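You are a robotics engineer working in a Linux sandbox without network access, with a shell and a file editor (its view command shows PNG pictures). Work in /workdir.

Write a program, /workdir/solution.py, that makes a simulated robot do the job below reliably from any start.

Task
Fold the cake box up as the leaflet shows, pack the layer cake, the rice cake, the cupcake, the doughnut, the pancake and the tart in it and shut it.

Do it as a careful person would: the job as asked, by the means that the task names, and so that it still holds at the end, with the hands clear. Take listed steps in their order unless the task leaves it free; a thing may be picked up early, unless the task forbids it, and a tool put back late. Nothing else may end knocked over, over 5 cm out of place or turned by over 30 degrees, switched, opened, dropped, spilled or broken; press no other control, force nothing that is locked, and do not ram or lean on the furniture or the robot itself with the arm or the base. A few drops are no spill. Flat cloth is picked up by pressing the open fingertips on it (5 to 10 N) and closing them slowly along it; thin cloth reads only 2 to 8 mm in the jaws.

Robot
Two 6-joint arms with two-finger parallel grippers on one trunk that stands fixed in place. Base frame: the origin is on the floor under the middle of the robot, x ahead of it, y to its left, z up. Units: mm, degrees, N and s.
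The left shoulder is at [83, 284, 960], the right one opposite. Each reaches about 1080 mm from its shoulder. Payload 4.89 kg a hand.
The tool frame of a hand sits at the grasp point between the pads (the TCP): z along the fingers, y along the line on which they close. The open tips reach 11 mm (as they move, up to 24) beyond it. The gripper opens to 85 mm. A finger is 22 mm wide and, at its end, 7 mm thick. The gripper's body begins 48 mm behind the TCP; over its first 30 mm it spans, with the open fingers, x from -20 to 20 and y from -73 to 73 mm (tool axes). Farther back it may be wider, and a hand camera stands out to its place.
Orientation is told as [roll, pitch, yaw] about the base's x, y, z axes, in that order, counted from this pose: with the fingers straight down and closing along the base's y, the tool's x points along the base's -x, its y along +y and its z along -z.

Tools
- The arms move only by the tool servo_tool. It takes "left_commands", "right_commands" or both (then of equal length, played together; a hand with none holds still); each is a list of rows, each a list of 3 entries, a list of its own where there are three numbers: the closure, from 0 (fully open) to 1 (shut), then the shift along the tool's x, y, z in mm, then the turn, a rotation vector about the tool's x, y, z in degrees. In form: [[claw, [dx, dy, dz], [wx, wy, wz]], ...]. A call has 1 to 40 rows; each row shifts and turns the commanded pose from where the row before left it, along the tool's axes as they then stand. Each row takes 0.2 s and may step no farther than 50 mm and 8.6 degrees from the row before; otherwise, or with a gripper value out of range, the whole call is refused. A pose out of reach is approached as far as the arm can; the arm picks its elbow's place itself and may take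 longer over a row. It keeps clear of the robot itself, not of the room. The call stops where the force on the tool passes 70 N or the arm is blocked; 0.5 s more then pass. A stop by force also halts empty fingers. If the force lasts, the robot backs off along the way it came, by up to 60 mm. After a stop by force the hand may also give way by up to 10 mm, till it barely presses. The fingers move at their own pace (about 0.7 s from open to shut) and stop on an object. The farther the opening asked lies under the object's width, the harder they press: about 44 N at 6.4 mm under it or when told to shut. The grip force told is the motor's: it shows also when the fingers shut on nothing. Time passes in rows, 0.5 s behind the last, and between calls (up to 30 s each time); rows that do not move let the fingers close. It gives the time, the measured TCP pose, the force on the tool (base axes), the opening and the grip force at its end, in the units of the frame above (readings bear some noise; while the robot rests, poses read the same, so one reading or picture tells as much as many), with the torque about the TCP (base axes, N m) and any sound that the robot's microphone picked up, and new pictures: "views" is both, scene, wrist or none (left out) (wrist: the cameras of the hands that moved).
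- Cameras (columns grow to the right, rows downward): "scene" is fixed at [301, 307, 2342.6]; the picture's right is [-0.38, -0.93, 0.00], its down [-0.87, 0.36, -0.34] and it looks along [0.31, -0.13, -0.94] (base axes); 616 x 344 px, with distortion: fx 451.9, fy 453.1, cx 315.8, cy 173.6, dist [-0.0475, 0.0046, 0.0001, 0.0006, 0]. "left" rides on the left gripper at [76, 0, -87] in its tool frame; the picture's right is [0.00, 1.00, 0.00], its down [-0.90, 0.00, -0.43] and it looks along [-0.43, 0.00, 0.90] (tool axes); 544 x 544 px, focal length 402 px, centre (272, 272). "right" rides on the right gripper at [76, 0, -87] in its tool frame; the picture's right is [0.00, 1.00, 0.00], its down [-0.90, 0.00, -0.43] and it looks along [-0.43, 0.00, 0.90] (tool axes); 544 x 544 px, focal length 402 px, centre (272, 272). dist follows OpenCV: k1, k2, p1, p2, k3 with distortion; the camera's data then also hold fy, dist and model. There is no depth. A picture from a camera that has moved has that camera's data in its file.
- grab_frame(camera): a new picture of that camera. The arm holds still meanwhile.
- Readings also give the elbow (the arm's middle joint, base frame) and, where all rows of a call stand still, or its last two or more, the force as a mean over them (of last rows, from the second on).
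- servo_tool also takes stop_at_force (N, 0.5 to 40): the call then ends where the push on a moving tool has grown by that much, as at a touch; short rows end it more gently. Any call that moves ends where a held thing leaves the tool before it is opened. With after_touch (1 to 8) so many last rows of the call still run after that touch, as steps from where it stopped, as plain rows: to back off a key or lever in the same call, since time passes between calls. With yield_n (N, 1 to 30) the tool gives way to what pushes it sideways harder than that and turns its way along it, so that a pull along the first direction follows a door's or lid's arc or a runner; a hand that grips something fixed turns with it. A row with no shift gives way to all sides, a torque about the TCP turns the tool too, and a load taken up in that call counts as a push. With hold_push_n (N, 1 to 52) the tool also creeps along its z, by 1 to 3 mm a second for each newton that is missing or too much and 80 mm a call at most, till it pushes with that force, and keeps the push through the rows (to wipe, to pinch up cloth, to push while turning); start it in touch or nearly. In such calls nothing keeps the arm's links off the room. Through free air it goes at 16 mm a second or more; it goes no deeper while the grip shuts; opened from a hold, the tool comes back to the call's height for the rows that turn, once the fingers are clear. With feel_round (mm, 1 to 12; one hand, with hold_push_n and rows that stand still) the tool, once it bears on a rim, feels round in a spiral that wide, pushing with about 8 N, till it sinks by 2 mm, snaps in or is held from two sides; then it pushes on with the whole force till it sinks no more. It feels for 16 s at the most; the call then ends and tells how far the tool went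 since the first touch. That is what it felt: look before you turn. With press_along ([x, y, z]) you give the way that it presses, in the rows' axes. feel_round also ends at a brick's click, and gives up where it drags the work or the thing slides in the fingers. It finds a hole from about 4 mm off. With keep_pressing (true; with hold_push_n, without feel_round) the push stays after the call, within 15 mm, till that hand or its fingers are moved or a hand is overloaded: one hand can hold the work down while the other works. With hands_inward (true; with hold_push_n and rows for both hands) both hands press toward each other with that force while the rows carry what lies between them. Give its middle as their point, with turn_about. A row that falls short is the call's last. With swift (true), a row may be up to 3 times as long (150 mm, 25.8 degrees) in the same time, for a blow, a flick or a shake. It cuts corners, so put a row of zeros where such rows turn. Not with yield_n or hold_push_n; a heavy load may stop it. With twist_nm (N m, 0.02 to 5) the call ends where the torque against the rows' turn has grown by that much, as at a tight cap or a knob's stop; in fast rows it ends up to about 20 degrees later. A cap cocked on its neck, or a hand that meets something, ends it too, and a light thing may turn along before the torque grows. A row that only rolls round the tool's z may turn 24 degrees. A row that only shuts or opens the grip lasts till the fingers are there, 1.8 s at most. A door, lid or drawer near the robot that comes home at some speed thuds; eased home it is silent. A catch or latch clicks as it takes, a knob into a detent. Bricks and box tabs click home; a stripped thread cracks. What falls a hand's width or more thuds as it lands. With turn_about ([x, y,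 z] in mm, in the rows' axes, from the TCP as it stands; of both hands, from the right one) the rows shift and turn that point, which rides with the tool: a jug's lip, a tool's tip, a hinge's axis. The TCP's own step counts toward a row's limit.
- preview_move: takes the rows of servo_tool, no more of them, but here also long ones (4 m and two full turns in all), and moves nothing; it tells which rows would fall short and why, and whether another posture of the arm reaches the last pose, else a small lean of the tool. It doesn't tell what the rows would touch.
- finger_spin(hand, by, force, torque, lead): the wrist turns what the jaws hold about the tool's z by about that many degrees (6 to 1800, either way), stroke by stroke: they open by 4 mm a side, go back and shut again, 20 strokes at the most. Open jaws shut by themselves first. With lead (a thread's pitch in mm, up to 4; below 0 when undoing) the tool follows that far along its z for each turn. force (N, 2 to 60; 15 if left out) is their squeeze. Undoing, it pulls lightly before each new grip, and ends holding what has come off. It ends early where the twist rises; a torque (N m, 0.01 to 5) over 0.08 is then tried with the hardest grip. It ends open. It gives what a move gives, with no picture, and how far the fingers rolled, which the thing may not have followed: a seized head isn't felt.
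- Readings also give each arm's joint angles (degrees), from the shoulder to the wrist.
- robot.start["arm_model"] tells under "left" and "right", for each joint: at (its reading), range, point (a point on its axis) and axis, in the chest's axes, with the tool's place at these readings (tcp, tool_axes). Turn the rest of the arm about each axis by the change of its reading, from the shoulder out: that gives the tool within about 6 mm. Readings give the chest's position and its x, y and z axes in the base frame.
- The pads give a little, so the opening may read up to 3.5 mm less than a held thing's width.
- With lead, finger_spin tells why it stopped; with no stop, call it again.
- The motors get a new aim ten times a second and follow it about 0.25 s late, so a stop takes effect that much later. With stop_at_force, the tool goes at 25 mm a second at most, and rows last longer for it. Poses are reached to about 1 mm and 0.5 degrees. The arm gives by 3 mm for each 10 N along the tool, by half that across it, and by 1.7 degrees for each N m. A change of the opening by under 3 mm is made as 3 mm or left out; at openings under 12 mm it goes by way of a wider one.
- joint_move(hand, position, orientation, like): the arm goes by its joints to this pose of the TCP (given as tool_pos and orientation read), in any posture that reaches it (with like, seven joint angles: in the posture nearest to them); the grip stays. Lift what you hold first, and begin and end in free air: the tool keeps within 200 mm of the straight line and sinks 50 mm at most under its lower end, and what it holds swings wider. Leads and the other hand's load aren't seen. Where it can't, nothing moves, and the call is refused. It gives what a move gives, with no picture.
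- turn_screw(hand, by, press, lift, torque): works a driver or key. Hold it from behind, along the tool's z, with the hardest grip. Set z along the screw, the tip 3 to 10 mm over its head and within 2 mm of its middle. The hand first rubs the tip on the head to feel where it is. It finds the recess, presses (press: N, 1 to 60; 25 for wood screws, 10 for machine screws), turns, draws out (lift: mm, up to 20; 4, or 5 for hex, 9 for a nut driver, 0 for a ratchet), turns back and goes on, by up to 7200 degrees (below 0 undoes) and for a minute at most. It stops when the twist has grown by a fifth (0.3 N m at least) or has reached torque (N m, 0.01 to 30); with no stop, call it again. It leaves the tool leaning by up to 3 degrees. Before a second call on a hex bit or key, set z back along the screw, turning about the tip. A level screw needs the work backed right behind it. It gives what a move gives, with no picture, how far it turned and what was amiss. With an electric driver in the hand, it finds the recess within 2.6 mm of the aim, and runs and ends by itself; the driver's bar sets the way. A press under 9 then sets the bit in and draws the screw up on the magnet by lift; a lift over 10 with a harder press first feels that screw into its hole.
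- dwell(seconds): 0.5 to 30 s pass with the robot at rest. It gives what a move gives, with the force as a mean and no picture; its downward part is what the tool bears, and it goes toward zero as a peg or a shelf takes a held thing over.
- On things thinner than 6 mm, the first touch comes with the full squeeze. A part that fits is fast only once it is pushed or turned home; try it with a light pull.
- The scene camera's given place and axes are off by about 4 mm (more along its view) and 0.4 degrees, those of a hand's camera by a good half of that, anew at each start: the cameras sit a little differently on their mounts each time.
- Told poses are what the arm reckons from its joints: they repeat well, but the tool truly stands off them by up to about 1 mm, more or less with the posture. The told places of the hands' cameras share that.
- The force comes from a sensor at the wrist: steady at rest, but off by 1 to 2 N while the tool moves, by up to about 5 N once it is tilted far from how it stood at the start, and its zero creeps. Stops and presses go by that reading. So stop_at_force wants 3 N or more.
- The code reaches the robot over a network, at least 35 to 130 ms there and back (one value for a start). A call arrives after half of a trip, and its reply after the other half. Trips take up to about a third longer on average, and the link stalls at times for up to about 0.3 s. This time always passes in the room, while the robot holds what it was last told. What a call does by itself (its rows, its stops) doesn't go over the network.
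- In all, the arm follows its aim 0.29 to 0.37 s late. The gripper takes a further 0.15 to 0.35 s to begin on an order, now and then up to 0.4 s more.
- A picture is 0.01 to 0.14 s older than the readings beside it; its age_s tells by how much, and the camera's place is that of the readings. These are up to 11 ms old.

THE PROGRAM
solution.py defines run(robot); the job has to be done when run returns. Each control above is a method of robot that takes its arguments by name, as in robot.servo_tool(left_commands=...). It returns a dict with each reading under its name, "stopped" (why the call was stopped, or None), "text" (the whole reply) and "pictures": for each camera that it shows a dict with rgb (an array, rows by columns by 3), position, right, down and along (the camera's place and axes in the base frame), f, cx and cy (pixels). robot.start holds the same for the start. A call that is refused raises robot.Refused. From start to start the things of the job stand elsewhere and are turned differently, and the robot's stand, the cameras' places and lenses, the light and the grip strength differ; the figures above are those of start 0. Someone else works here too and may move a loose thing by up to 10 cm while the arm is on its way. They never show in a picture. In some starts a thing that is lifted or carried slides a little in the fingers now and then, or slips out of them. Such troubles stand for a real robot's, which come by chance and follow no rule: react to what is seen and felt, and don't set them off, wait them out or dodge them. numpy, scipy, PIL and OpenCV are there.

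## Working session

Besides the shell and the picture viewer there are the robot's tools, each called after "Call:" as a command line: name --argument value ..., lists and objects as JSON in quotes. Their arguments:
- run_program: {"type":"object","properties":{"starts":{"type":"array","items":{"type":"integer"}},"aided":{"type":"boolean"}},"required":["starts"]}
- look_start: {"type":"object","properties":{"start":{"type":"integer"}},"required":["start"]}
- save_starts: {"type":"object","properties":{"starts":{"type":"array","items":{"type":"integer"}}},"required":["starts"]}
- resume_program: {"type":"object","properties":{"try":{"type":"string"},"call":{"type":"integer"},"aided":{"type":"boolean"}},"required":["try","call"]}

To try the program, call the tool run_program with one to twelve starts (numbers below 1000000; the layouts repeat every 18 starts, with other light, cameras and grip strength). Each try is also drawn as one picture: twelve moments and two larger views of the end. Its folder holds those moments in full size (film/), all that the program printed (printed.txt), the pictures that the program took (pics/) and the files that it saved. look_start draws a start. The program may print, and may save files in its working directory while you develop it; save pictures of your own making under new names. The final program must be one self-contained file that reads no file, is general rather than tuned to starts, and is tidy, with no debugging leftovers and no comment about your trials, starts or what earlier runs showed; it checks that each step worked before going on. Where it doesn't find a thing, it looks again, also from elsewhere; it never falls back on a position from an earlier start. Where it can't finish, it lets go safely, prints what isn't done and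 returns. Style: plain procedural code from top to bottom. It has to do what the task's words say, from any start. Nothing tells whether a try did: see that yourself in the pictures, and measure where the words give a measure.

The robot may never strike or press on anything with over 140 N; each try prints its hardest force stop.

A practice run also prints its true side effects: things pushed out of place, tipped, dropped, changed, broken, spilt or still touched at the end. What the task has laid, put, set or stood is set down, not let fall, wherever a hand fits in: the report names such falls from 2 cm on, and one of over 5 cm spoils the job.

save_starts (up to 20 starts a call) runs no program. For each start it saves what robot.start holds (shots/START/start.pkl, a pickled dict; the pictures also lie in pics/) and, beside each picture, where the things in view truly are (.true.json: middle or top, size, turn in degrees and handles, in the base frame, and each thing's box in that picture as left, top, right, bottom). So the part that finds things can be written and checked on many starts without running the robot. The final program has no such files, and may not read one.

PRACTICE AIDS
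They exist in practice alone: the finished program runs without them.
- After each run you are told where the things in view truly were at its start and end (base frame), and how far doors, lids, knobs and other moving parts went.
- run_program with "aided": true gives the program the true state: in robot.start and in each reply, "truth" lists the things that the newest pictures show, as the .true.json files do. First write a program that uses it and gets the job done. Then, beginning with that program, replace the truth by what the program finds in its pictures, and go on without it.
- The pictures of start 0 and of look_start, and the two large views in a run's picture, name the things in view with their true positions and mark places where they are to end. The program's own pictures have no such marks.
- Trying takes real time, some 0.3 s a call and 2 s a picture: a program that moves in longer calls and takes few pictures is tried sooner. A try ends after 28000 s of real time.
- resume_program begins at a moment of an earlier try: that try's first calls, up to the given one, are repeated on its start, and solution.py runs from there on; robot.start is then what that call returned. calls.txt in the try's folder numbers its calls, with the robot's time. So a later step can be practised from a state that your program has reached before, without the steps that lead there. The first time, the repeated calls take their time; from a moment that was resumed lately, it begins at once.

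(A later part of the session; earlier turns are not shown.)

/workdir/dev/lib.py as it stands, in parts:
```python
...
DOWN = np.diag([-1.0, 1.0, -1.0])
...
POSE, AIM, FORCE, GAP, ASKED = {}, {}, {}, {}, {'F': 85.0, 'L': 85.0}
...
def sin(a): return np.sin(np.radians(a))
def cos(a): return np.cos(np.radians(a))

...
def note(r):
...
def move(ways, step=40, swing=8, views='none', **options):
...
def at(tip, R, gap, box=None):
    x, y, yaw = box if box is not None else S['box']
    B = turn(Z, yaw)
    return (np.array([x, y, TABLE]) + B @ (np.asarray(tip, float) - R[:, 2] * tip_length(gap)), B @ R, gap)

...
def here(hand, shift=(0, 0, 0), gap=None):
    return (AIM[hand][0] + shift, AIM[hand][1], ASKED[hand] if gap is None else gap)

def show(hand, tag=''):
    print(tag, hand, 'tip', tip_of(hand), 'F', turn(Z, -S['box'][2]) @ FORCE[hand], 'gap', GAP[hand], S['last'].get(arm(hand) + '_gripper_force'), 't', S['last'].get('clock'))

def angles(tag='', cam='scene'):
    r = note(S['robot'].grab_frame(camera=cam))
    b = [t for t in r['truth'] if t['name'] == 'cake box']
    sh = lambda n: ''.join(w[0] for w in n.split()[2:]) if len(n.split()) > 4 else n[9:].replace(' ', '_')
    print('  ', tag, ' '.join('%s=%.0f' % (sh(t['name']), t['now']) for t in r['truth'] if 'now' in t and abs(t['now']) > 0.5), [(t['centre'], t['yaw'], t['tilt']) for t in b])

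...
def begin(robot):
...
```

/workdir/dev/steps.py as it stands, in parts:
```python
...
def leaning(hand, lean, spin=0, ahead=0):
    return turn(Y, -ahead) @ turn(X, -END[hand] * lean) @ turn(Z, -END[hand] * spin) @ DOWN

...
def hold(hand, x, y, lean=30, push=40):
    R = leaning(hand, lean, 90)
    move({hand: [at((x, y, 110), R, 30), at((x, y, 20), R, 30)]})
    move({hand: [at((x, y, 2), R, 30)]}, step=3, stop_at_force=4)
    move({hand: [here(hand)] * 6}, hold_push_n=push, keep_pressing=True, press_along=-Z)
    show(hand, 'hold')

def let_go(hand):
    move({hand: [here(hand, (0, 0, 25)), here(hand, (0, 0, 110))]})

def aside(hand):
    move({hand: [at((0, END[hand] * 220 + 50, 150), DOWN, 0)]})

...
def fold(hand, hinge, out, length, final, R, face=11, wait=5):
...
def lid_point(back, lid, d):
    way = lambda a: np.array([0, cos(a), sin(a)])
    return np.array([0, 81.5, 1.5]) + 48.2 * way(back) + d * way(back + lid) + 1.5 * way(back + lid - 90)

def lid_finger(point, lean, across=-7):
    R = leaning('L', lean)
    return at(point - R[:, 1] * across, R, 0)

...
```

View /workdir/runs/032_start0/film.png

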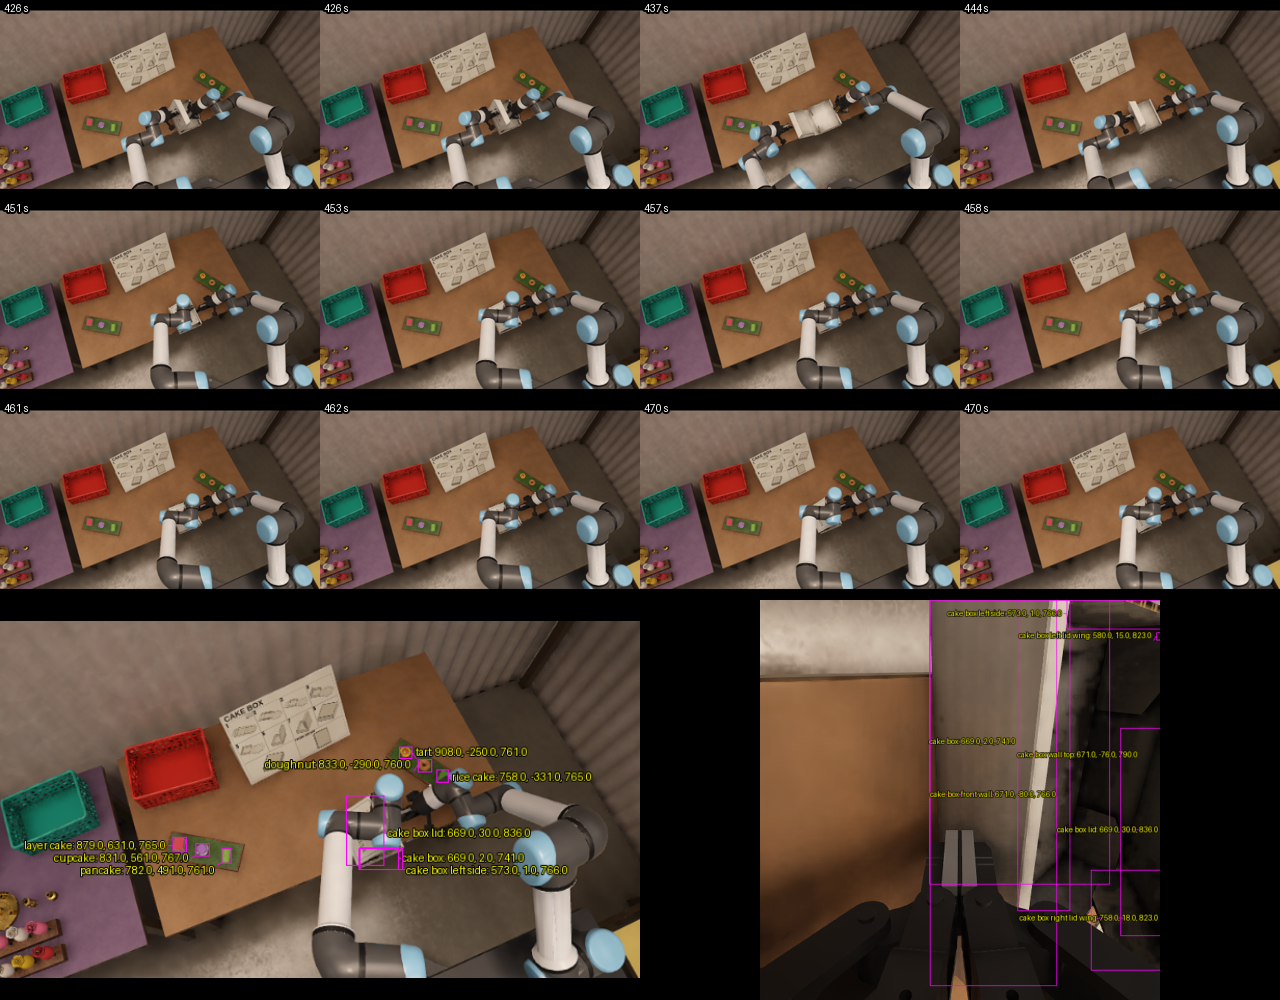

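```bash
cd /workdir
cat > dev/run1.py <<'EOF'

def run(robot):
    begin(robot)
    move({'L': [at((0, -23, 52), DOWN, 0), at((0, -62, 52), DOWN, 0)]}, step=5); show('L'); angles()
    for z in (46, 42, 38, 34, 30):
        move({'L': [at((0, -62, z), DOWN, 0)] * 3}, step=3); show('L'); angles()
    for z in (46, 52, 60, 70):
        move({'L': [at((0, -62, z), DOWN, 0)] * 3}, step=3); note(robot.dwell(seconds=1)); show('L'); angles()
    move({'L': [at((0, -62, 70), DOWN, 0)] * 3}, views='both')
EOF
cat dev/lib.py dev/steps.py dev/run1.py > solution.py
```

```text
(no output)
```

Call:
resume_program --try "runs/032_start0" --call 250 --aided true

```text
start 0: the program ran to its end; ended at 486 s after 25 calls; force stops 0; side effects: kuih box lid is still touched; picture: runs/033_start0/film.png
truly, at the start (base frame, mm): cake box middle [842.0, 8.0, 741.0], turned 17.0 degrees; layer cake middle [879.0, 631.0, 765.0], turned 155.0 degrees; cake box inside top [841.0, 10.0, 743.0], turned 17.0 degrees; rice cake middle [758.0, -331.0, 765.0], turned -52.0 degrees; cupcake middle [831.0, 561.0, 767.0], turned 143.0 degrees; doughnut middle [833.0, -290.0, 760.0], turned -64.0 degrees; pancake middle [782.0, 491.0, 761.0], turned 158.0 degrees; tart middle [908.0, -250.0, 761.0], turned -49.0 degrees; cake box lid flap middle [751.0, 297.0, 741.0], turned to 0.0 degrees (shut 90.0, open 0.0); cake box left lid wing middle [674.0, 175.0, 741.0], turned to 0.0 degrees (shut 90.0, open 0.0); cake box lid middle [780.0, 205.0, 741.0], turned to 0.0 degrees (shut 90.0, open 0.0); leaf board middle [831.0, 561.0, 745.0], turned 148.0 degrees; cake box right lid wing middle [885.0, 241.0, 741.0], turned to 0.0 degrees (shut 90.0, open 0.0); cake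 box left back ear middle [695.0, 72.0, 741.0], turned to 0.0 degrees (shut 90.0, open 0.0); cake box back wall middle [810.0, 109.0, 741.0], turned to -0.0 degrees (shut 90.0, open 0.0)
truly, at the end (base frame, mm): cake box middle [670.0, 2.0, 741.0], turned 1.0 degrees; layer cake middle [879.0, 631.0, 765.0], turned 155.0 degrees; rice cake middle [758.0, -331.0, 765.0], turned -52.0 degrees; cupcake middle [831.0, 561.0, 767.0], turned 143.0 degrees; doughnut middle [833.0, -290.0, 760.0], turned -64.0 degrees; pancake middle [782.0, 491.0, 761.0], turned 158.0 degrees; tart middle [908.0, -250.0, 761.0], turned -49.0 degrees; cake box front wall middle [671.0, -80.0, 766.0], turned to 89.4 degrees (shut 90.0, open 0.0); cake box wall top middle [671.0, -76.0, 790.0], turned to 88.8 degrees (shut 90.0, open 0.0); cake box inner wall middle [670.0, -73.0, 766.0], turned to 90.3 degrees (shut 90.0, open 0.0); cake box lid flap middle [670.0, -65.0, 789.0], turned to 101.2 degrees (shut 90.0, open 0.0); cake box lid middle [669.0, 10.0, 799.0], turned to 85.1 degrees (shut 90.0, open 0.0); cake box left lid wing middle [580.0, 3.0, 781.0], turned to 98.2 degrees (shut 90.0, open 0.0); cake box left side middle [573.0, 1.0, 766.0], turned to 90.0 degrees (shut 90.0, open 0.0); leaf board middle [833.0, -290.0, 745.0], turned -59.0 degrees
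truly, parts that move: cake box lid flap turns from 90 (shut) to 0 (open) degrees: 0 at the start, 0 to 101.4 on the way, 101.2 at the end; cake box left lid wing turns from 90 (shut) to 0 (open) degrees: 0 at the start, 0 to 98.3 on the way, 98.2 at the end; cake box lid turns from 90 (shut) to 0 (open) degrees: 0 at the start, 0 to 92 on the way, 85.1 at the end; cake box right lid wing turns from 90 (shut) to 0 (open) degrees: 0 at the start, 0 to 0 on the way, 0 at the end; cake box left back ear turns from 90 (shut) to 0 (open) degrees: 0 at the start, 0 to 100.2 on the way, 96.4 at the end; cake box back wall turns from 90 (shut) to 0 (open) degrees: -0 at the start, -0 to 90.9 on the way, 87.6 at the end; cake box inner wall turns from 90 (shut) to 0 (open) degrees: 90.2 at the start, 90.2 to 90.3 on the way, 90.3 at the end; cake box front wall turns from 90 (shut) to 0 (open) degrees: 89.4 at the start, 89.4 to 89.4 on the way, 89.4 at the end
 L tip [ -0.2 -59.5  52.2] F [-0.9  9.4  2.1] gap 0.0 35.2 t 462.2
    front_wall=89 wall_top=89 lid_flap=101 lid=89 llw=98 right_side=90 left_side=90 back_wall=91 lbe=100 [([670.0, 2.0, 741.0], 1.0, 0)]
 L tip [ -0.5 -60.3  49.3] F [-1.6  8.7  8.8] gap 0.0 35.0 t 463.9
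    front_wall=89 wall_top=89 lid_flap=101 lid=90 llw=98 right_side=90 left_side=90 back_wall=91 lbe=100 [([670.0, 2.0, 741.0], 1.0, 0)]
 L tip [ -0.  -61.4  47.4] F [-2.4  9.8 13.6] gap 0.0 35.2 t 465.5
    front_wall=89 wall_top=89 lid_flap=101 lid=91 llw=98 right_side=90 left_side=90 back_wall=91 lbe=100 [([670.0, 2.0, 741.0], 1.0, 0)]
 L tip [  0.1 -61.4  45.5] F [-2.6  9.2 17.1] gap 0.0 34.9 t 467.1
    front_wall=89 wall_top=89 lid_flap=101 lid=92 llw=98 right_side=90 left_side=90 back_wall=91 lbe=100 [([670.0, 2.0, 741.0], 1.0, 0)]
 L tip [  0.  -61.5  44. ] F [-4.3 10.2 23. ] gap 0.0 35.2 t 468.8
    front_wall=89 wall_top=89 lid_flap=101 lid=92 llw=98 right_side=90 left_side=90 back_wall=91 lbe=100 [([670.0, 2.0, 741.0], 1.0, 0)]
 L tip [  0.1 -61.5  43.7] F [-6.4 11.5 30.9] gap 0.0 34.2 t 470.4
    front_wall=89 wall_top=89 lid_flap=101 lid=92 llw=98 right_side=90 left_side=90 back_wall=91 lbe=100 [([670.0, 2.0, 741.0], 1.0, 0)]
 L tip [ -0.2 -60.5  49.3] F [-0.4  9.   8.1] gap 0.0 35.4 t 474.4
    front_wall=89 wall_top=89 lid_flap=101 lid=91 llw=98 right_side=90 left_side=90 back_wall=90 lbe=100 [([670.0, 2.0, 741.0], 1.0, 0)]
 L tip [ -0.1 -59.8  51.9] F [-0.3  8.2  3. ] gap 0.0 34.1 t 477.6
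    front_wall=89 wall_top=89 lid_flap=101 lid=91 llw=98 right_side=90 left_side=90 back_wall=89 lbe=100 [([670.0, 2.0, 741.0], 1.0, 0)]
 L tip [ -1.1 -61.1  59.8] F [0.  2.4 0.7] gap 0.0 35.1 t 481.1
    front_wall=89 wall_top=89 lid_flap=101 lid=88 llw=98 left_side=90 right_side=90 back_wall=88 lbe=98 [([670.0, 2.0, 741.0], 1.0, 0)]
 L tip [ -1.4 -61.7  69.1] F [-0.4  0.3  0.7] gap 0.0 35.2 t 484.7
    front_wall=89 wall_top=89 lid_flap=101 lid=85 llw=98 left_side=90 right_side=90 back_wall=88 lbe=96 [([670.0, 2.0, 741.0], 1.0, 0)]
```

```bash
cd /workdir; cat >> dev/steps.py <<'EOF'

def refold_ear(hand, sx, sy, final, wait):
    def spot(a, z=14, off=0):
        d = np.array([-sx * sin(a), sy * cos(a), 0])
        n = np.array([sx * cos(a), sy * sin(a), 0])
        reach = max(11 * abs(n[0]) + 7 * abs(n[1]), 8 * abs(n[0]) + 13 * abs(n[1]))
        return at(np.array([sx * 96.5, sy * 78.2, z]) + 36 * d + (1.5 + reach + off) * n, DOWN, 0)
    move({hand: [spot(70, 110, 10), spot(70, 14, 10)]})
    move({hand: [spot(a) for a in [*range(70, final, 10), final, final]] + [spot(final)] * (5 * wait)}); show(hand); angles()
    move({hand: [spot(a) for a in np.linspace(final, 65, 6)] + [spot(65, 110)]}); angles()

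def polar(a, r):
    return np.array([0, 81.5 + r * cos(a) + 1.5 * sin(a), 1.5 + r * sin(a) - 1.5 * cos(a)])

def scoop_lid():
    corner = -83 * X
    start = corner + [0, 325, -12]
    move({'L': [lid_finger(start + 150 * Z, 45), lid_finger(start + 20 * Z, 45)]})
    move({'L': [lid_finger(start - 8 * Z, 45)]}, step=4, stop_at_force=6); show('L', 'low')
    move({'L': [lid_finger(corner + [0, 277, -20], 45), lid_finger(corner + [0, 264, 0], 45)]}, step=5, stop_at_force=15); show('L', 'under')
    move({'L': [lid_finger(polar(a, 176) + corner * np.interp(a, [10, 45], [1, 0]), 45) for a in range(5, 96, 5)]}, step=10); angles()
EOF
cat > dev/run1.py <<'EOF'

def run(robot):
    begin(robot)
    fold('L', (0, 282.6), (0, 1), 40.4, 90, leaning('L', 0, 90), wait=0.5)
    let_go('F')
    aside('L')
    hold('F', 0, -20)
    for sx in (1, -1):
        refold_ear('L', sx, 1, 162, 5)
    scoop_lid()
    note(robot.dwell(seconds=5))
    move({'L': [lid_finger(polar(a, 176), 45) for a in range(95, 29, -5)]}); angles()
    move({'F': [here('F', -AIM['F'][1][:, 2] * 100)]}); angles()
    R = leaning('F', 45)
    move({'F': [at((0, -130, 100), R, 0), at((0, -120, 20), R, 0), at((0, -90, 20), R, 0)]}); show('F')
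    move({'L': [lid_finger(polar(a, np.interp(a, [50, 85], [176, 110])), 45) for a in range(30, 91, 5)]}); angles()
    move({'L': [lid_finger(lid_point(91, a, 55), np.interp(a, [10, 70], [45, 20])) for a in range(5, 61, 5)]}, step=5); show('L'); angles()
EOF
cat dev/lib.py dev/steps.py dev/run1.py > solution.py
```

```text
(no output)
```

Call:
resume_program --try "runs/026_start0" --call 177 --aided true

```text
start 0: the program ran to its end; ended at 437 s after 44 calls; force stops 0; side effects: kuih box lid is still touched; kuih box front is still touched; picture: runs/034_start0/film.png
truly, at the start (base frame, mm): cake box middle [842.0, 8.0, 741.0], turned 17.0 degrees; layer cake middle [879.0, 631.0, 765.0], turned 155.0 degrees; cake box inside top [841.0, 10.0, 743.0], turned 17.0 degrees; rice cake middle [758.0, -331.0, 765.0], turned -52.0 degrees; cupcake middle [831.0, 561.0, 767.0], turned 143.0 degrees; doughnut middle [833.0, -290.0, 760.0], turned -64.0 degrees; pancake middle [782.0, 491.0, 761.0], turned 158.0 degrees; tart middle [908.0, -250.0, 761.0], turned -49.0 degrees; cake box lid flap middle [751.0, 297.0, 741.0], turned to 0.0 degrees (shut 90.0, open 0.0); cake box left lid wing middle [674.0, 175.0, 741.0], turned to 0.0 degrees (shut 90.0, open 0.0); cake box lid middle [780.0, 205.0, 741.0], turned to 0.0 degrees (shut 90.0, open 0.0); leaf board middle [831.0, 561.0, 745.0], turned 148.0 degrees; cake box right lid wing middle [885.0, 241.0, 741.0], turned to 0.0 degrees (shut 90.0, open 0.0); cake box left back ear middle [695.0, 72.0, 741.0], turned to 0.0 degrees (shut 90.0, open 0.0); cake box back wall middle [810.0, 109.0, 741.0], turned to -0.0 degrees (shut 90.0, open 0.0)
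truly, at the end (base frame, mm): cake box middle [669.0, 1.0, 741.0], turned 2.0 degrees; layer cake middle [879.0, 631.0, 765.0], turned 155.0 degrees; rice cake middle [758.0, -331.0, 765.0], turned -52.0 degrees; cupcake middle [831.0, 561.0, 767.0], turned 143.0 degrees; doughnut middle [833.0, -290.0, 760.0], turned -64.0 degrees; pancake middle [782.0, 491.0, 761.0], turned 158.0 degrees; tart middle [908.0, -250.0, 761.0], turned -49.0 degrees; cake box front wall middle [672.0, -80.0, 766.0], turned to 89.4 degrees (shut 90.0, open 0.0); cake box wall top middle [672.0, -77.0, 790.0], turned to 88.9 degrees (shut 90.0, open 0.0); cake box inner wall middle [672.0, -73.0, 766.0], turned to 90.2 degrees (shut 90.0, open 0.0); cake box lid middle [669.0, 17.0, 829.0], turned to 58.0 degrees (shut 90.0, open 0.0); cake box back wall middle [667.0, 83.0, 766.0], turned to 90.7 degrees (shut 90.0, open 0.0); cake box lid flap middle [672.0, -67.0, 863.0], turned to 48.0 degrees (shut 90.0, open 0.0); cake box left back ear middle [597.0, 75.0, 766.0], turned to 95.6 degrees (shut 90.0, open 0.0); cake box right back ear middle [737.0, 80.0, 766.0], turned to 94.5 degrees (shut 90.0, open 0.0); cake box right lid wing middle [758.0, 8.0, 815.0], turned to 99.8 degrees (shut 90.0, open 0.0)
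truly, parts that move: cake box lid flap turns from 90 (shut) to 0 (open) degrees: 0 at the start, 0 to 92.1 on the way, 48 at the end; cake box left lid wing turns from 90 (shut) to 0 (open) degrees: 0 at the start, -0.1 to 167.4 on the way, 98.3 at the end; cake box lid turns from 90 (shut) to 0 (open) degrees: 0 at the start, 0 to 58 on the way, 58 at the end; cake box right lid wing turns from 90 (shut) to 0 (open) degrees: 0 at the start, 0 to 169.9 on the way, 99.8 at the end; cake box left back ear turns from 90 (shut) to 0 (open) degrees: 0 at the start, 0 to 162.6 on the way, 95.6 at the end; cake box back wall turns from 90 (shut) to 0 (open) degrees: -0 at the start, -0.1 to 90.7 on the way, 90.7 at the end; cake box wall top turns from 90 (shut) to 0 (open) degrees: 89 at the start, 88.9 to 89 on the way, 88.9 at the end; cake box left front ear turns from 90 (shut) to 0 (open) degrees: 89.6 at the start, 89.6 to 89.6 on the way, 89.6 at the end
pry miss 0.3 low 0.1 push 16.8
 L tip [  0.3 325.6  24.5] F [-0.9 17.1  7. ] gap 0.0 34.3 t 349.2
    llw=98 rlw=100 lbe=80 left_side=89 right_side=89 inner_wall=90 [([668.0, 4.0, 742.0], 2.0, 0)]
   rest lid_flap=14 llw=98 rlw=100 lbe=80 left_side=89 right_side=89 [([668.0, 4.0, 742.0], 2.0, 0)]
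final L tip [  0.2 294.   32.6] F [-0.7  4.5 -0.7] gap 0.0 33.5 t 356.0
    llw=98 rlw=100 lbe=80 left_side=89 right_side=89 inner_wall=90 [([668.0, 4.0, 742.0], 2.0, 0)]
    llw=98 rlw=100 lbe=80 left_side=89 right_side=89 inner_wall=90 [([669.0, 4.0, 742.0], 2.0, 0)]
hold F tip [  1.2 -19.4   7.6] F [-7.8 -2.6 40.9] gap 31.3 7.0 t 370.1
 L tip [71.9 48.7 14.2] F [-0.4  1.  -0.2] gap 0.0 35.0 t 380.6
    inner_wall=90 front_wall=89 wall_top=89 right_side=89 lfe=90 left_side=89 lbe=80 [([669.0, 4.0, 741.0], 2.0, 0)]
    inner_wall=90 front_wall=89 wall_top=89 lfe=90 right_side=89 left_side=89 lbe=80 [([669.0, 4.0, 741.0], 2.0, 0)]
 L tip [-71.1  49.1  13.8] F [1.3 0.1 0. ] gap 0.0 35.1 t 393.8
    inner_wall=90 front_wall=89 wall_top=89 left_side=89 lfe=90 right_side=89 rbe=93 [([669.0, 4.0, 741.0], 2.0, 0)]
    inner_wall=90 front_wall=89 wall_top=89 lfe=90 right_side=89 left_side=89 rbe=93 [([669.0, 4.0, 741.0], 2.0, 0)]
low L tip [-82.3 330.8 -24.7] F [ 0.3 -0.2  1.3] gap 0.0 35.9 t 401.3
under L tip [-82.3 271.3  -3.9] F [0.7 6.8 2.4] gap 0.0 35.6 t 405.1
    inner_wall=90 lid_flap=48 front_wall=89 wall_top=89 lid=10 lfe=90 right_side=89 left_side=89 [([670.0, 4.0, 741.0], 1.0, 0)]
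    inner_wall=90 front_wall=89 wall_top=89 lid_flap=48 lfe=90 right_side=89 left_side=89 [([670.0, 4.0, 741.0], 1.0, 0)]
   ! stopped in row 3 (right hand): the held thing left the tool; the commanded pose is now the measured one
    wall_top=89 lid_flap=48 inner_wall=90 front_wall=89 lfe=90 llw=98 rlw=100 right_side=89 [([670.0, 2.0, 741.0], 1.0, 0)]
 F tip [ -0.3 -89.9  20.3] F [-1.4 -1.7 -0.7] gap 0.0 32.4 t 428.9
    lid=4 front_wall=89 wall_top=89 inner_wall=90 lfe=90 llw=98 lid_flap=48 back_wall=85 [([670.0, 1.0, 742.0], 2.0, 0)]
 L tip [ 1.2 39.6 75. ] F [-0.7  1.1  3.3] gap 0.0 36.0 t 436.4
    front_wall=89 wall_top=89 inner_wall=90 lid=58 lfe=90 back_wall=91 lid_flap=48 llw=98 [([669.0, 1.0, 741.0], 2.0, 0)]
```

```bash
cd /workdir; tail -2 runs/034_start0/calls.txt; cat >> dev/steps.py <<'EOF'

def clamp_back(lid, d=45, z=24):
    top, rear = lid_point(91, lid, d), np.array([0, 83.0, z])
    v = rear - top
    lean, gap = np.degrees(np.arctan2(-v[2], v[1])), np.linalg.norm(v)
    return at((top + rear) / 2, leaning('L', lean), gap)

def flap_point(lid, flap, d):
    way = lambda a: np.array([0, cos(a), sin(a)])
    return lid_point(91, lid, 153) - 1.5 * way(1 + lid) + d * way(91 + lid + flap) + 1.5 * way(1 + lid + flap)
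EOF
cat > dev/run1.py <<'EOF'

def run(robot):
    begin(robot)
    move({'F': [here('F', (0, -50, 0))]})
    move({'F': [at((0, -150, 60), DOWN, 0)]})
    a = clamp_back(62, 50, 30)
    move({'L': [(a[0] + [0, -5, 8], a[1], a[2]), (a[0] + [0, 3, 0], a[1], a[2] + 4), a]}, step=3); show('L'); angles()
    move({'L': [clamp_back(66, 48, 28), clamp_back(68, 46, 26)]}, step=3); show('L'); angles()
    for f in (48, 60, 75, 90, 100, 106):
        p = flap_point(68, f, 40)
        move({'F': [at((0, p[1] - 7, 70), DOWN, 0)]}, step=3); show('F', f); angles()
    for lid in (71, 74, 77, 80):
        p = flap_point(lid, 100, 28)
        move({'L': [clamp_back(lid, 45, 24)], 'F': [at((0, p[1] - 7, 62), DOWN, 0)]}, step=3); show('F', lid); show('L'); angles()
    move({'F': [here('F', (0, -15, 0))]}, step=5, views='both'); angles()
EOF
cat dev/lib.py dev/steps.py dev/run1.py > solution.py
```

```text
220 436.4 s servo_tool
221 436.5 s grab_frame
```

Call:
resume_program --try "runs/034_start0" --call 221 --aided true

```text
start 0: the program ran to its end; ended at 463 s after 28 calls; force stops 0; side effects: kuih box lid is still touched; picture: runs/035_start0/film.png
truly, at the start (base frame, mm): cake box middle [842.0, 8.0, 741.0], turned 17.0 degrees; layer cake middle [879.0, 631.0, 765.0], turned 155.0 degrees; cake box inside top [841.0, 10.0, 743.0], turned 17.0 degrees; rice cake middle [758.0, -331.0, 765.0], turned -52.0 degrees; cupcake middle [831.0, 561.0, 767.0], turned 143.0 degrees; doughnut middle [833.0, -290.0, 760.0], turned -64.0 degrees; pancake middle [782.0, 491.0, 761.0], turned 158.0 degrees; tart middle [908.0, -250.0, 761.0], turned -49.0 degrees; cake box lid flap middle [751.0, 297.0, 741.0], turned to 0.0 degrees (shut 90.0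, open 0.0); cake box left lid wing middle [674.0, 175.0, 741.0], turned to 0.0 degrees (shut 90.0, open 0.0); cake box lid middle [780.0, 205.0, 741.0], turned to 0.0 degrees (shut 90.0, open 0.0); leaf board middle [831.0, 561.0, 745.0], turned 148.0 degrees; cake box right lid wing middle [885.0, 241.0, 741.0], turned to 0.0 degrees (shut 90.0, open 0.0); cake box left back ear middle [695.0, 72.0, 741.0], turned to 0.0 degrees (shut 90.0, open 0.0); cake box back wall middle [810.0, 109.0, 741.0], turned to -0.0 degrees (shut 90.0, open 0.0)
truly, at the end (base frame, mm): cake box middle [672.0, -85.0, 741.0], turned 2.0 degrees; layer cake middle [879.0, 631.0, 765.0], turned 155.0 degrees; cake box inside top [672.0, -83.0, 743.0], turned 2.0 degrees; rice cake middle [758.0, -331.0, 765.0], turned -52.0 degrees; cupcake middle [831.0, 561.0, 767.0], turned 143.0 degrees; doughnut middle [833.0, -290.0, 760.0], turned -64.0 degrees; pancake middle [782.0, 491.0, 761.0], turned 158.0 degrees; tart middle [908.0, -250.0, 761.0], turned -49.0 degrees; cake box lid middle [668.0, 35.0, 856.0], turned to 30.2 degrees (shut 90.0, open 0.0); cake box back wall middle [669.0, 11.0, 761.0], turned to 52.5 degrees (shut 90.0, open 0.0); cake box wall top middle [675.0, -163.0, 790.0], turned to 88.9 degrees (shut 90.0, open 0.0); cake box inner wall middle [675.0, -160.0, 766.0], turned to 90.3 degrees (shut 90.0, open 0.0); cake box front wall middle [675.0, -167.0, 766.0], turned to 89.4 degrees (shut 90.0, open 0.0); cake box right back ear middle [740.0, -6.0, 766.0], turned to 92.5 degrees (shut 90.0, open 0.0); cake box left back ear middle [600.0, -12.0, 766.0], turned to 95.3 degrees (shut 90.0, open 0.0); cake box left side middle [576.0, -88.0, 766.0], turned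 to 89.1 degrees (shut 90.0, open 0.0)
truly, parts that move: cake box lid flap turns from 90 (shut) to 0 (open) degrees: 0 at the start, 0 to 92.1 on the way, 48.5 at the end; cake box left lid wing turns from 90 (shut) to 0 (open) degrees: 0 at the start, 0 to 98.4 on the way, 98.3 at the end; cake box lid turns from 90 (shut) to 0 (open) degrees: 0 at the start, 0 to 58 on the way, 30.2 at the end; cake box right lid wing turns from 90 (shut) to 0 (open) degrees: 0 at the start, 0 to 99.9 on the way, 99.7 at the end; cake box left back ear turns from 90 (shut) to 0 (open) degrees: 0 at the start, 0 to 162.6 on the way, 95.3 at the end; cake box back wall turns from 90 (shut) to 0 (open) degrees: -0 at the start, -0.1 to 90.7 on the way, 52.5 at the end; cake box left side turns from 90 (shut) to 0 (open) degrees: 89.2 at the start, 89.1 to 89.2 on the way, 89.1 at the end; cake box right side turns from 90 (shut) to 0 (open) degrees: 89.2 at the start, 89.1 to 89.2 on the way, 89.1 at the end

 L tip [-0.1 60.4 48.2] F [0.3 0.4 3.4] gap 61.2 0.7 t 445.0
    back_wall=91 wall_top=89 inner_wall=90 lid=45 lid_flap=48 llw=98 rlw=100 left_side=89 [([670.0, -24.0, 741.0], 2.0, 0)]
48 F tip [  -0. -106.   70.] F [ 0.6 -3.9  1. ] gap 0.0 31.6 t 449.0
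    wall_top=89 back_wall=91 inner_wall=90 lid=30 lid_flap=66 llw=98 rlw=100 left_side=89 [([671.0, -28.0, 741.0], 2.0, 0)]
60 F tip [  -0.7 -102.3   70.3] F [ 1.2 -3.4  1.3] gap 0.0 32.5 t 450.3
    wall_top=89 back_wall=91 inner_wall=90 lid=28 lid_flap=70 llw=98 rlw=100 left_side=89 [([671.0, -28.0, 741.0], 2.0, 0)]
75 F tip [ -0.7 -94.6  69.5] F [ 0.7 -1.5  0.3] gap 0.0 32.2 t 451.7
    back_wall=88 wall_top=89 inner_wall=90 lid=28 lid_flap=57 llw=98 rlw=100 left_side=89 [([671.0, -32.0, 742.0], 2.0, 0)]
90 F tip [ -0.4 -85.6  68.8] F [ 0.7 -0.5 -0.6] gap 0.0 31.5 t 453.1
    lid=30 back_wall=56 wall_top=89 inner_wall=90 left_side=89 right_side=89 llw=98 rlw=100 [([672.0, -79.0, 742.0], 2.0, 0)]
100 F tip [  0.  -78.8  68.8] F [ 0.7 -0.1 -0.4] gap 0.0 32.0 t 454.6
    lid=30 back_wall=55 inner_wall=90 left_side=89 right_side=89 llw=98 rlw=100 lid_flap=48 [([672.0, -79.0, 741.0], 2.0, 0)]
106 F tip [ -0.2 -74.4  69.1] F [ 0.7 -0.   0.1] gap 0.0 31.5 t 455.8
    lid=30 back_wall=55 inner_wall=90 left_side=89 right_side=89 llw=98 rlw=100 lid_flap=48 [([672.0, -79.0, 742.0], 2.0, 0)]
71 F tip [ -0.3 -77.6  61.1] F [0.5 0.5 0.1] gap 0.0 31.8 t 458.1
 L tip [-0.2 60.7 45.6] F [0.3 0.1 0.3] gap 60.8 0.1 t 458.1
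    lid=30 back_wall=55 inner_wall=90 left_side=89 right_side=89 llw=98 rlw=100 lid_flap=48 [([672.0, -80.0, 742.0], 2.0, 0)]
74 F tip [ -0.6 -78.4  60.8] F [ 0.5  0.7 -0.2] gap 0.0 31.6 t 459.1
 L tip [-0.6 60.1 45.2] F [ 0.3 -0.   1.2] gap 60.8 0.1 t 459.1
    lid=30 back_wall=54 inner_wall=90 left_side=89 right_side=89 llw=98 rlw=100 lid_flap=48 [([672.0, -82.0, 741.0], 2.0, 0)]
77 F tip [ -0.7 -78.3  60.7] F [ 0.3  0.5 -0.2] gap 0.0 32.0 t 460.8
 L tip [ 0.5 59.8 42.7] F [ 0.7 -0.8  1.5] gap 58.0 0.0 t 460.8
    lid=30 back_wall=53 inner_wall=90 lbe=95 left_side=89 right_side=89 llw=98 rlw=100 [([672.0, -84.0, 742.0], 2.0, 0)]
80 F tip [ -0.7 -78.3  60.8] F [ 0.4  0.6 -0.3] gap 0.0 31.9 t 461.9
 L tip [ 0.4 60.2 41.4] F [ 0.7 -0.4  0.6] gap 58.0 0.0 t 461.9
    lid=30 back_wall=53 inner_wall=90 lbe=95 left_side=89 right_side=89 llw=98 rlw=100 [([672.0, -84.0, 741.0], 2.0, 0)]
    lid=30 back_wall=53 wall_top=89 inner_wall=90 front_wall=89 rbe=92 lbe=95 left_side=89 [([672.0, -85.0, 742.0], 2.0, 0)]
```

```bash
cd /workdir; cat runs/035_start0/printed.txt | cut -c1-170 | head -16
```

```text
 L tip [ 0.1 60.  53.3] F [0.  0.  3.1] gap 64.1 0.8 t 443.8
    back_wall=88 wall_top=89 lid=45 inner_wall=90 lid_flap=48 llw=98 rlw=100 left_side=89 [([670.0, -24.0, 741.0], 2.0, 0)]
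 L tip [-0.1 60.4 48.2] F [0.3 0.4 3.4] gap 61.2 0.7 t 445.0
    back_wall=91 wall_top=89 inner_wall=90 lid=45 lid_flap=48 llw=98 rlw=100 left_side=89 [([670.0, -24.0, 741.0], 2.0, 0)]
48 F tip [  -0. -106.   70.] F [ 0.6 -3.9  1. ] gap 0.0 31.6 t 449.0
    wall_top=89 back_wall=91 inner_wall=90 lid=30 lid_flap=66 llw=98 rlw=100 left_side=89 [([671.0, -28.0, 741.0], 2.0, 0)]
60 F tip [  -0.7 -102.3   70.3] F [ 1.2 -3.4  1.3] gap 0.0 32.5 t 450.3
    wall_top=89 back_wall=91 inner_wall=90 lid=28 lid_flap=70 llw=98 rlw=100 left_side=89 [([671.0, -28.0, 741.0], 2.0, 0)]
75 F tip [ -0.7 -94.6  69.5] F [ 0.7 -1.5  0.3] gap 0.0 32.2 t 451.7
    back_wall=88 wall_top=89 inner_wall=90 lid=28 lid_flap=57 llw=98 rlw=100 left_side=89 [([671.0, -32.0, 742.0], 2.0, 0)]
90 F tip [ -0.4 -85.6  68.8] F [ 0.7 -0.5 -0.6] gap 0.0 31.5 t 453.1
    lid=30 back_wall=56 wall_top=89 inner_wall=90 left_side=89 right_side=89 llw=98 rlw=100 [([672.0, -79.0, 742.0], 2.0, 0)]
100 F tip [  0.  -78.8  68.8] F [ 0.7 -0.1 -0.4] gap 0.0 32.0 t 454.6
    lid=30 back_wall=55 inner_wall=90 left_side=89 right_side=89 llw=98 rlw=100 lid_flap=48 [([672.0, -79.0, 741.0], 2.0, 0)]
106 F tip [ -0.2 -74.4  69.1] F [ 0.7 -0.   0.1] gap 0.0 31.5 t 455.8
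    lid=30 back_wall=55 inner_wall=90 left_side=89 right_side=89 llw=98 rlw=100 lid_flap=48 [([672.0, -79.0, 742.0], 2.0, 0)]
```

```bash
cd /workdir; cat > dev/run1.py <<'EOF'

def run(robot):
    begin(robot)
    a = clamp_back(58, 50, 34)
    move({'L': [(a[0] + [0, 3, 3], a[1], a[2] + 4), a]}, step=2); show('L'); angles()
    move({'L': [clamp_back(62, 48, 30), clamp_back(66, 46, 26)]}, step=3); show('L'); angles()
    move({'F': [here('F', (0, -50, 0))]}); angles()
    move({'F': [at((0, -150, 70), DOWN, 0)]})
    for f in (48, 60, 75, 90, 100, 106):
        p = flap_point(66, f, 40)
        move({'F': [at((0, p[1] - 7, 70), DOWN, 0)]}, step=3); show('F', f); angles()
    for lid in (71, 74, 77, 80):
        p = flap_point(lid, 100, 28)
        move({'L': [clamp_back(lid, 45, 24)], 'F': [at((0, p[1] - 7, 62), DOWN, 0)]}, step=3); show('F', lid); show('L'); angles()
    move({'F': [here('F', (0, -15, 0))]}, step=5, views='both'); angles()
EOF
cat dev/lib.py dev/steps.py dev/run1.py > solution.py
```

```text
(no output)
```

Call:
resume_program --try "runs/034_start0" --call 221 --aided true

```text
start 0: the program ran to its end; ended at 468 s after 30 calls; force stops 0; side effects: kuih box lid is still touched; kuih box flap is still touched; picture: runs/036_start0/film.png
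truly, at the start (base frame, mm): cake box middle [842.0, 8.0, 741.0], turned 17.0 degrees; layer cake middle [879.0, 631.0, 765.0], turned 155.0 degrees; cake box inside top [841.0, 10.0, 743.0], turned 17.0 degrees; rice cake middle [758.0, -331.0, 765.0], turned -52.0 degrees; cupcake middle [831.0, 561.0, 767.0], turned 143.0 degrees; doughnut middle [833.0, -290.0, 760.0], turned -64.0 degrees; pancake middle [782.0, 491.0, 761.0], turned 158.0 degrees; tart middle [908.0, -250.0, 761.0], turned -49.0 degrees; cake box lid flap middle [751.0, 297.0, 741.0], turned to 0.0 degrees (shut 90.0, open 0.0); cake box left lid wing middle [674.0, 175.0, 741.0], turned to 0.0 degrees (shut 90.0, open 0.0); cake box lid middle [780.0, 205.0, 741.0], turned to 0.0 degrees (shut 90.0, open 0.0); leaf board middle [831.0, 561.0, 745.0], turned 148.0 degrees; cake box right lid wing middle [885.0, 241.0, 741.0], turned to 0.0 degrees (shut 90.0, open 0.0); cake box left back ear middle [695.0, 72.0, 741.0], turned to 0.0 degrees (shut 90.0, open 0.0); cake box back wall middle [810.0, 109.0, 741.0], turned to -0.0 degrees (shut 90.0, open 0.0)
truly, at the end (base frame, mm): cake box middle [670.0, 1.0, 741.0], turned 2.0 degrees; layer cake middle [879.0, 631.0, 765.0], turned 155.0 degrees; rice cake middle [758.0, -331.0, 765.0], turned -52.0 degrees; cupcake middle [831.0, 561.0, 767.0], turned 143.0 degrees; doughnut middle [833.0, -290.0, 760.0], turned -64.0 degrees; pancake middle [782.0, 491.0, 761.0], turned 158.0 degrees; tart middle [908.0, -250.0, 761.0], turned -49.0 degrees; cake box lid flap middle [672.0, -82.0, 806.0], turned to 55.0 degrees (shut 90.0, open 0.0); cake box back wall middle [667.0, 83.0, 766.0], turned to 90.5 degrees (shut 90.0, open 0.0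); cake box wall top middle [672.0, -77.0, 790.0], turned to 88.7 degrees (shut 90.0, open 0.0); cake box front wall middle [672.0, -80.0, 766.0], turned to 89.4 degrees (shut 90.0, open 0.0); cake box lid middle [670.0, 7.0, 805.0], turned to 78.2 degrees (shut 90.0, open 0.0); cake box left front ear middle [605.0, -79.0, 766.0], turned to 89.6 degrees (shut 90.0, open 0.0); cake box left lid wing middle [580.0, -2.0, 787.0], turned to 97.4 degrees (shut 90.0, open 0.0); cake box left side middle [573.0, -2.0, 766.0], turned to 89.2 degrees (shut 90.0, open 0.0); leaf board middle [833.0, -290.0, 745.0], turned -59.0 degrees
truly, parts that move: cake box lid flap turns from 90 (shut) to 0 (open) degrees: 0 at the start, 0 to 91 on the way, 55 at the end; cake box left lid wing turns from 90 (shut) to 0 (open) degrees: 0 at the start, 0 to 98.3 on the way, 97.4 at the end; cake box lid turns from 90 (shut) to 0 (open) degrees: 0 at the start, 0 to 78.4 on the way, 78.2 at the end; cake box right lid wing turns from 90 (shut) to 0 (open) degrees: 0 at the start, 0 to 99.8 on the way, 99.1 at the end; cake box left back ear turns from 90 (shut) to 0 (open) degrees: 0 at the start, 0 to 95.6 on the way, 90.5 at the end; cake box back wall turns from 90 (shut) to 0 (open) degrees: -0 at the start, -0 to 90.7 on the way, 90.5 at the end; cake box front wall turns from 90 (shut) to 0 (open) degrees: 89.4 at the start, 89.4 to 90.5 on the way, 89.4 at the end; cake box wall top turns from 90 (shut) to 0 (open) degrees: 88.9 at the start, 88.7 to 88.9 on the way, 88.7 at the end
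lid=64 front_wall=89 wall_top=89 lbe=96 rbe=93 lid_flap=48 rlw=100 llw=98 [([670.0, 2.0, 741.0], 2.0, 0)]
48 F tip [  -0.7 -104.7   69.9] F [ 0.8 -1.8  0.7] gap 0.0 32.4 t 450.2
    lid_flap=54 back_wall=91 wall_top=89 lid=63 front_wall=89 lbe=96 rbe=93 llw=98 rlw=100 [([670.0, 1.0, 741.0], 2.0, 0)]
60 F tip [  -0.4 -100.7   68.6] F [ 0.5 -2.9 -0.1] gap 0.0 31.7 t 451.4
    lid_flap=63 back_wall=91 wall_top=89 lid=61 front_wall=89 lbe=96 rbe=93 rlw=100 llw=98 [([670.0, 1.0, 741.0], 2.0, 0)]
75 F tip [ -1.  -94.7  68.6] F [-0.3 -5.2 -0.9] gap 0.0 31.6 t 452.9
    lid_flap=73 back_wall=90 wall_top=89 lid=60 front_wall=89 lbe=96 rbe=93 rlw=100 llw=98 [([670.0, 1.0, 741.0], 2.0, 0)]
90 F tip [ -0.4 -86.5  68.8] F [-0.  -5.9 -0.5] gap 0.0 32.1 t 454.3
    lid_flap=80 back_wall=85 wall_top=89 lid=66 front_wall=89 lbe=96 rbe=93 rlw=100 llw=98 [([670.0, 1.0, 741.0], 2.0, 0)]
100 F tip [ -0.1 -81.8  69.7] F [  1.5 -12.3   1.4] gap 0.0 31.8 t 456.4
    lid_flap=81 wall_top=89 back_wall=84 lid=68 front_wall=89 lbe=89 rbe=89 rlw=100 llw=98 [([670.0, 1.0, 745.0], 2.0, 3)]
106 F tip [ -0.2 -78.4  70.6] F [  0.1 -15.1   2.4] gap 0.0 32.1 t 458.2
    wall_top=89 lid_flap=82 back_wall=85 front_wall=89 lid=72 lbe=89 rbe=89 rlw=99 [([670.0, 2.0, 751.0], 2.0, 7)]
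71 F tip [  0.5 -82.2  63.7] F [ -0.7 -16.8   5. ] gap 0.0 32.0 t 460.3
 L tip [ 1.4 66.9 51.6] F [-1.2 13.8 16.3] gap 62.6 11.5 t 460.3
    wall_top=89 lid_flap=79 back_wall=85 front_wall=90 lid=74 lbe=89 rbe=89 rlw=99 [([670.0, 2.0, 751.0], 2.0, 7)]
74 F tip [ -0.2 -83.6  62.4] F [  0.5 -15.9   1.4] gap 0.0 32.1 t 462.0
 L tip [ 1.8 66.1 51.6] F [-3.9 15.6 18.1] gap 61.9 15.4 t 462.0
    wall_top=89 lid_flap=79 back_wall=85 front_wall=89 lid=74 lbe=89 rbe=89 rlw=99 [([670.0, 2.0, 750.0], 2.0, 6)]
77 F tip [ -0.5 -83.2  62.4] F [ -0.  -15.4   1.5] gap 0.0 31.8 t 464.0
 L tip [ 1.8 65.5 51.8] F [-3.8 13.6 20.3] gap 61.9 14.7 t 464.0
    wall_top=89 lid_flap=81 back_wall=85 front_wall=90 lid=75 lbe=89 rbe=89 rlw=99 [([670.0, 1.0, 750.0], 2.0, 6)]
80 F tip [ -0.9 -82.5  60.3] F [  0.1 -11.5  -1.9] gap 0.0 31.7 t 465.7
 L tip [ 1.4 63.1 48.8] F [-0.8  8.5 16.6] gap 59.8 8.9 t 465.7
    lid_flap=91 wall_top=89 back_wall=90 front_wall=90 lid=74 lbe=90 rbe=90 rlw=99 [([670.0, 2.0, 749.0], 2.0, 5)]
   ! stopped in row 3 (left hand): the held thing left the tool; the commanded pose is now the measured one
    lid_flap=55 back_wall=90 wall_top=89 front_wall=89 lid=78 lfe=90 llw=97 left_side=89 [([670.0, 1.0, 741.0], 2.0, 0)]
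```

```bash
cd /workdir; cat runs/036_start0/printed.txt | cut -c1-170 | head -14
```

```text
 L tip [ 0.7 61.4 56.7] F [1.5 1.5 3. ] gap 61.6 0.2 t 441.3
    front_wall=89 wall_top=89 back_wall=91 lid=56 lbe=96 rbe=93 lid_flap=48 rlw=100 llw=98 [([670.0, 1.0, 741.0], 2.0, 0)]
 L tip [ 0.7 61.  49.6] F [0.6 0.1 4.4] gap 61.9 1.5 t 442.9
    front_wall=89 wall_top=89 back_wall=91 lid=64 lid_flap=48 lbe=96 rbe=93 rlw=100 llw=98 [([670.0, 2.0, 741.0], 2.0, 0)]
    back_wall=91 lid=64 front_wall=89 wall_top=89 lbe=96 rbe=93 lid_flap=48 rlw=100 llw=98 [([670.0, 2.0, 741.0], 2.0, 0)]
48 F tip [  -0.7 -104.7   69.9] F [ 0.8 -1.8  0.7] gap 0.0 32.4 t 450.2
    lid_flap=54 back_wall=91 wall_top=89 lid=63 front_wall=89 lbe=96 rbe=93 llw=98 rlw=100 [([670.0, 1.0, 741.0], 2.0, 0)]
60 F tip [  -0.4 -100.7   68.6] F [ 0.5 -2.9 -0.1] gap 0.0 31.7 t 451.4
    lid_flap=63 back_wall=91 wall_top=89 lid=61 front_wall=89 lbe=96 rbe=93 rlw=100 llw=98 [([670.0, 1.0, 741.0], 2.0, 0)]
75 F tip [ -1.  -94.7  68.6] F [-0.3 -5.2 -0.9] gap 0.0 31.6 t 452.9
    lid_flap=73 back_wall=90 wall_top=89 lid=60 front_wall=89 lbe=96 rbe=93 rlw=100 llw=98 [([670.0, 1.0, 741.0], 2.0, 0)]
90 F tip [ -0.4 -86.5  68.8] F [-0.  -5.9 -0.5] gap 0.0 32.1 t 454.3
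    lid_flap=80 back_wall=85 wall_top=89 lid=66 front_wall=89 lbe=96 rbe=93 rlw=100 llw=98 [([670.0, 1.0, 741.0], 2.0, 0)]
100 F tip [ -0.1 -81.8  69.7] F [  1.5 -12.3   1.4] gap 0.0 31.8 t 456.4
```

```bash
cd /workdir; grep -n servo runs/036_start0/calls.txt | tail -18 | head -6; cat > dev/run1.py <<'EOF'

def run(robot):
    begin(robot)
    a = clamp_back(58, 50, 34)
    move({'L': [(a[0] + [0, 3, 3], a[1], a[2] + 4), a]}, step=2); show('L'); angles()
    move({'L': [clamp_back(62, 48, 34), clamp_back(68, 48, 32)]}, step=3); show('L'); angles()
    move({'F': [here('F', (0, -50, 0))]}); angles()
    R = leaning('F', 0, 90)
    move({'F': [at((0, -150, 75), R, 0)]})
    for f in (48, 75, 90, 100, 106):
        p = flap_point(68, f, 38)
        move({'F': [at((0, p[1] - 11, p[2] - np.interp(f, [75, 100], [8, -2])), R, 0)]}, step=3); show('F', f); angles()
    for lid in (72, 76, 80):
        p = flap_point(lid, 100, 28)
        move({'L': [clamp_back(lid + 2, 48, 30)], 'F': [at((0, p[1] - 11, max(p[2], 58)), R, 0)]}, step=3); show('F', lid); show('L'); angles()
    move({'F': [here('F', (0, -15, 0))]}, step=5, views='both'); angles()
EOF
cat dev/lib.py dev/steps.py dev/run1.py > solution.py
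```

```text
218:218 432.2 s servo_tool
220:220 436.4 s servo_tool
222:222 441.3 s servo_tool
224:224 442.9 s servo_tool
226:226 444.1 s servo_tool
228:228 446.3 s servo_tool
```

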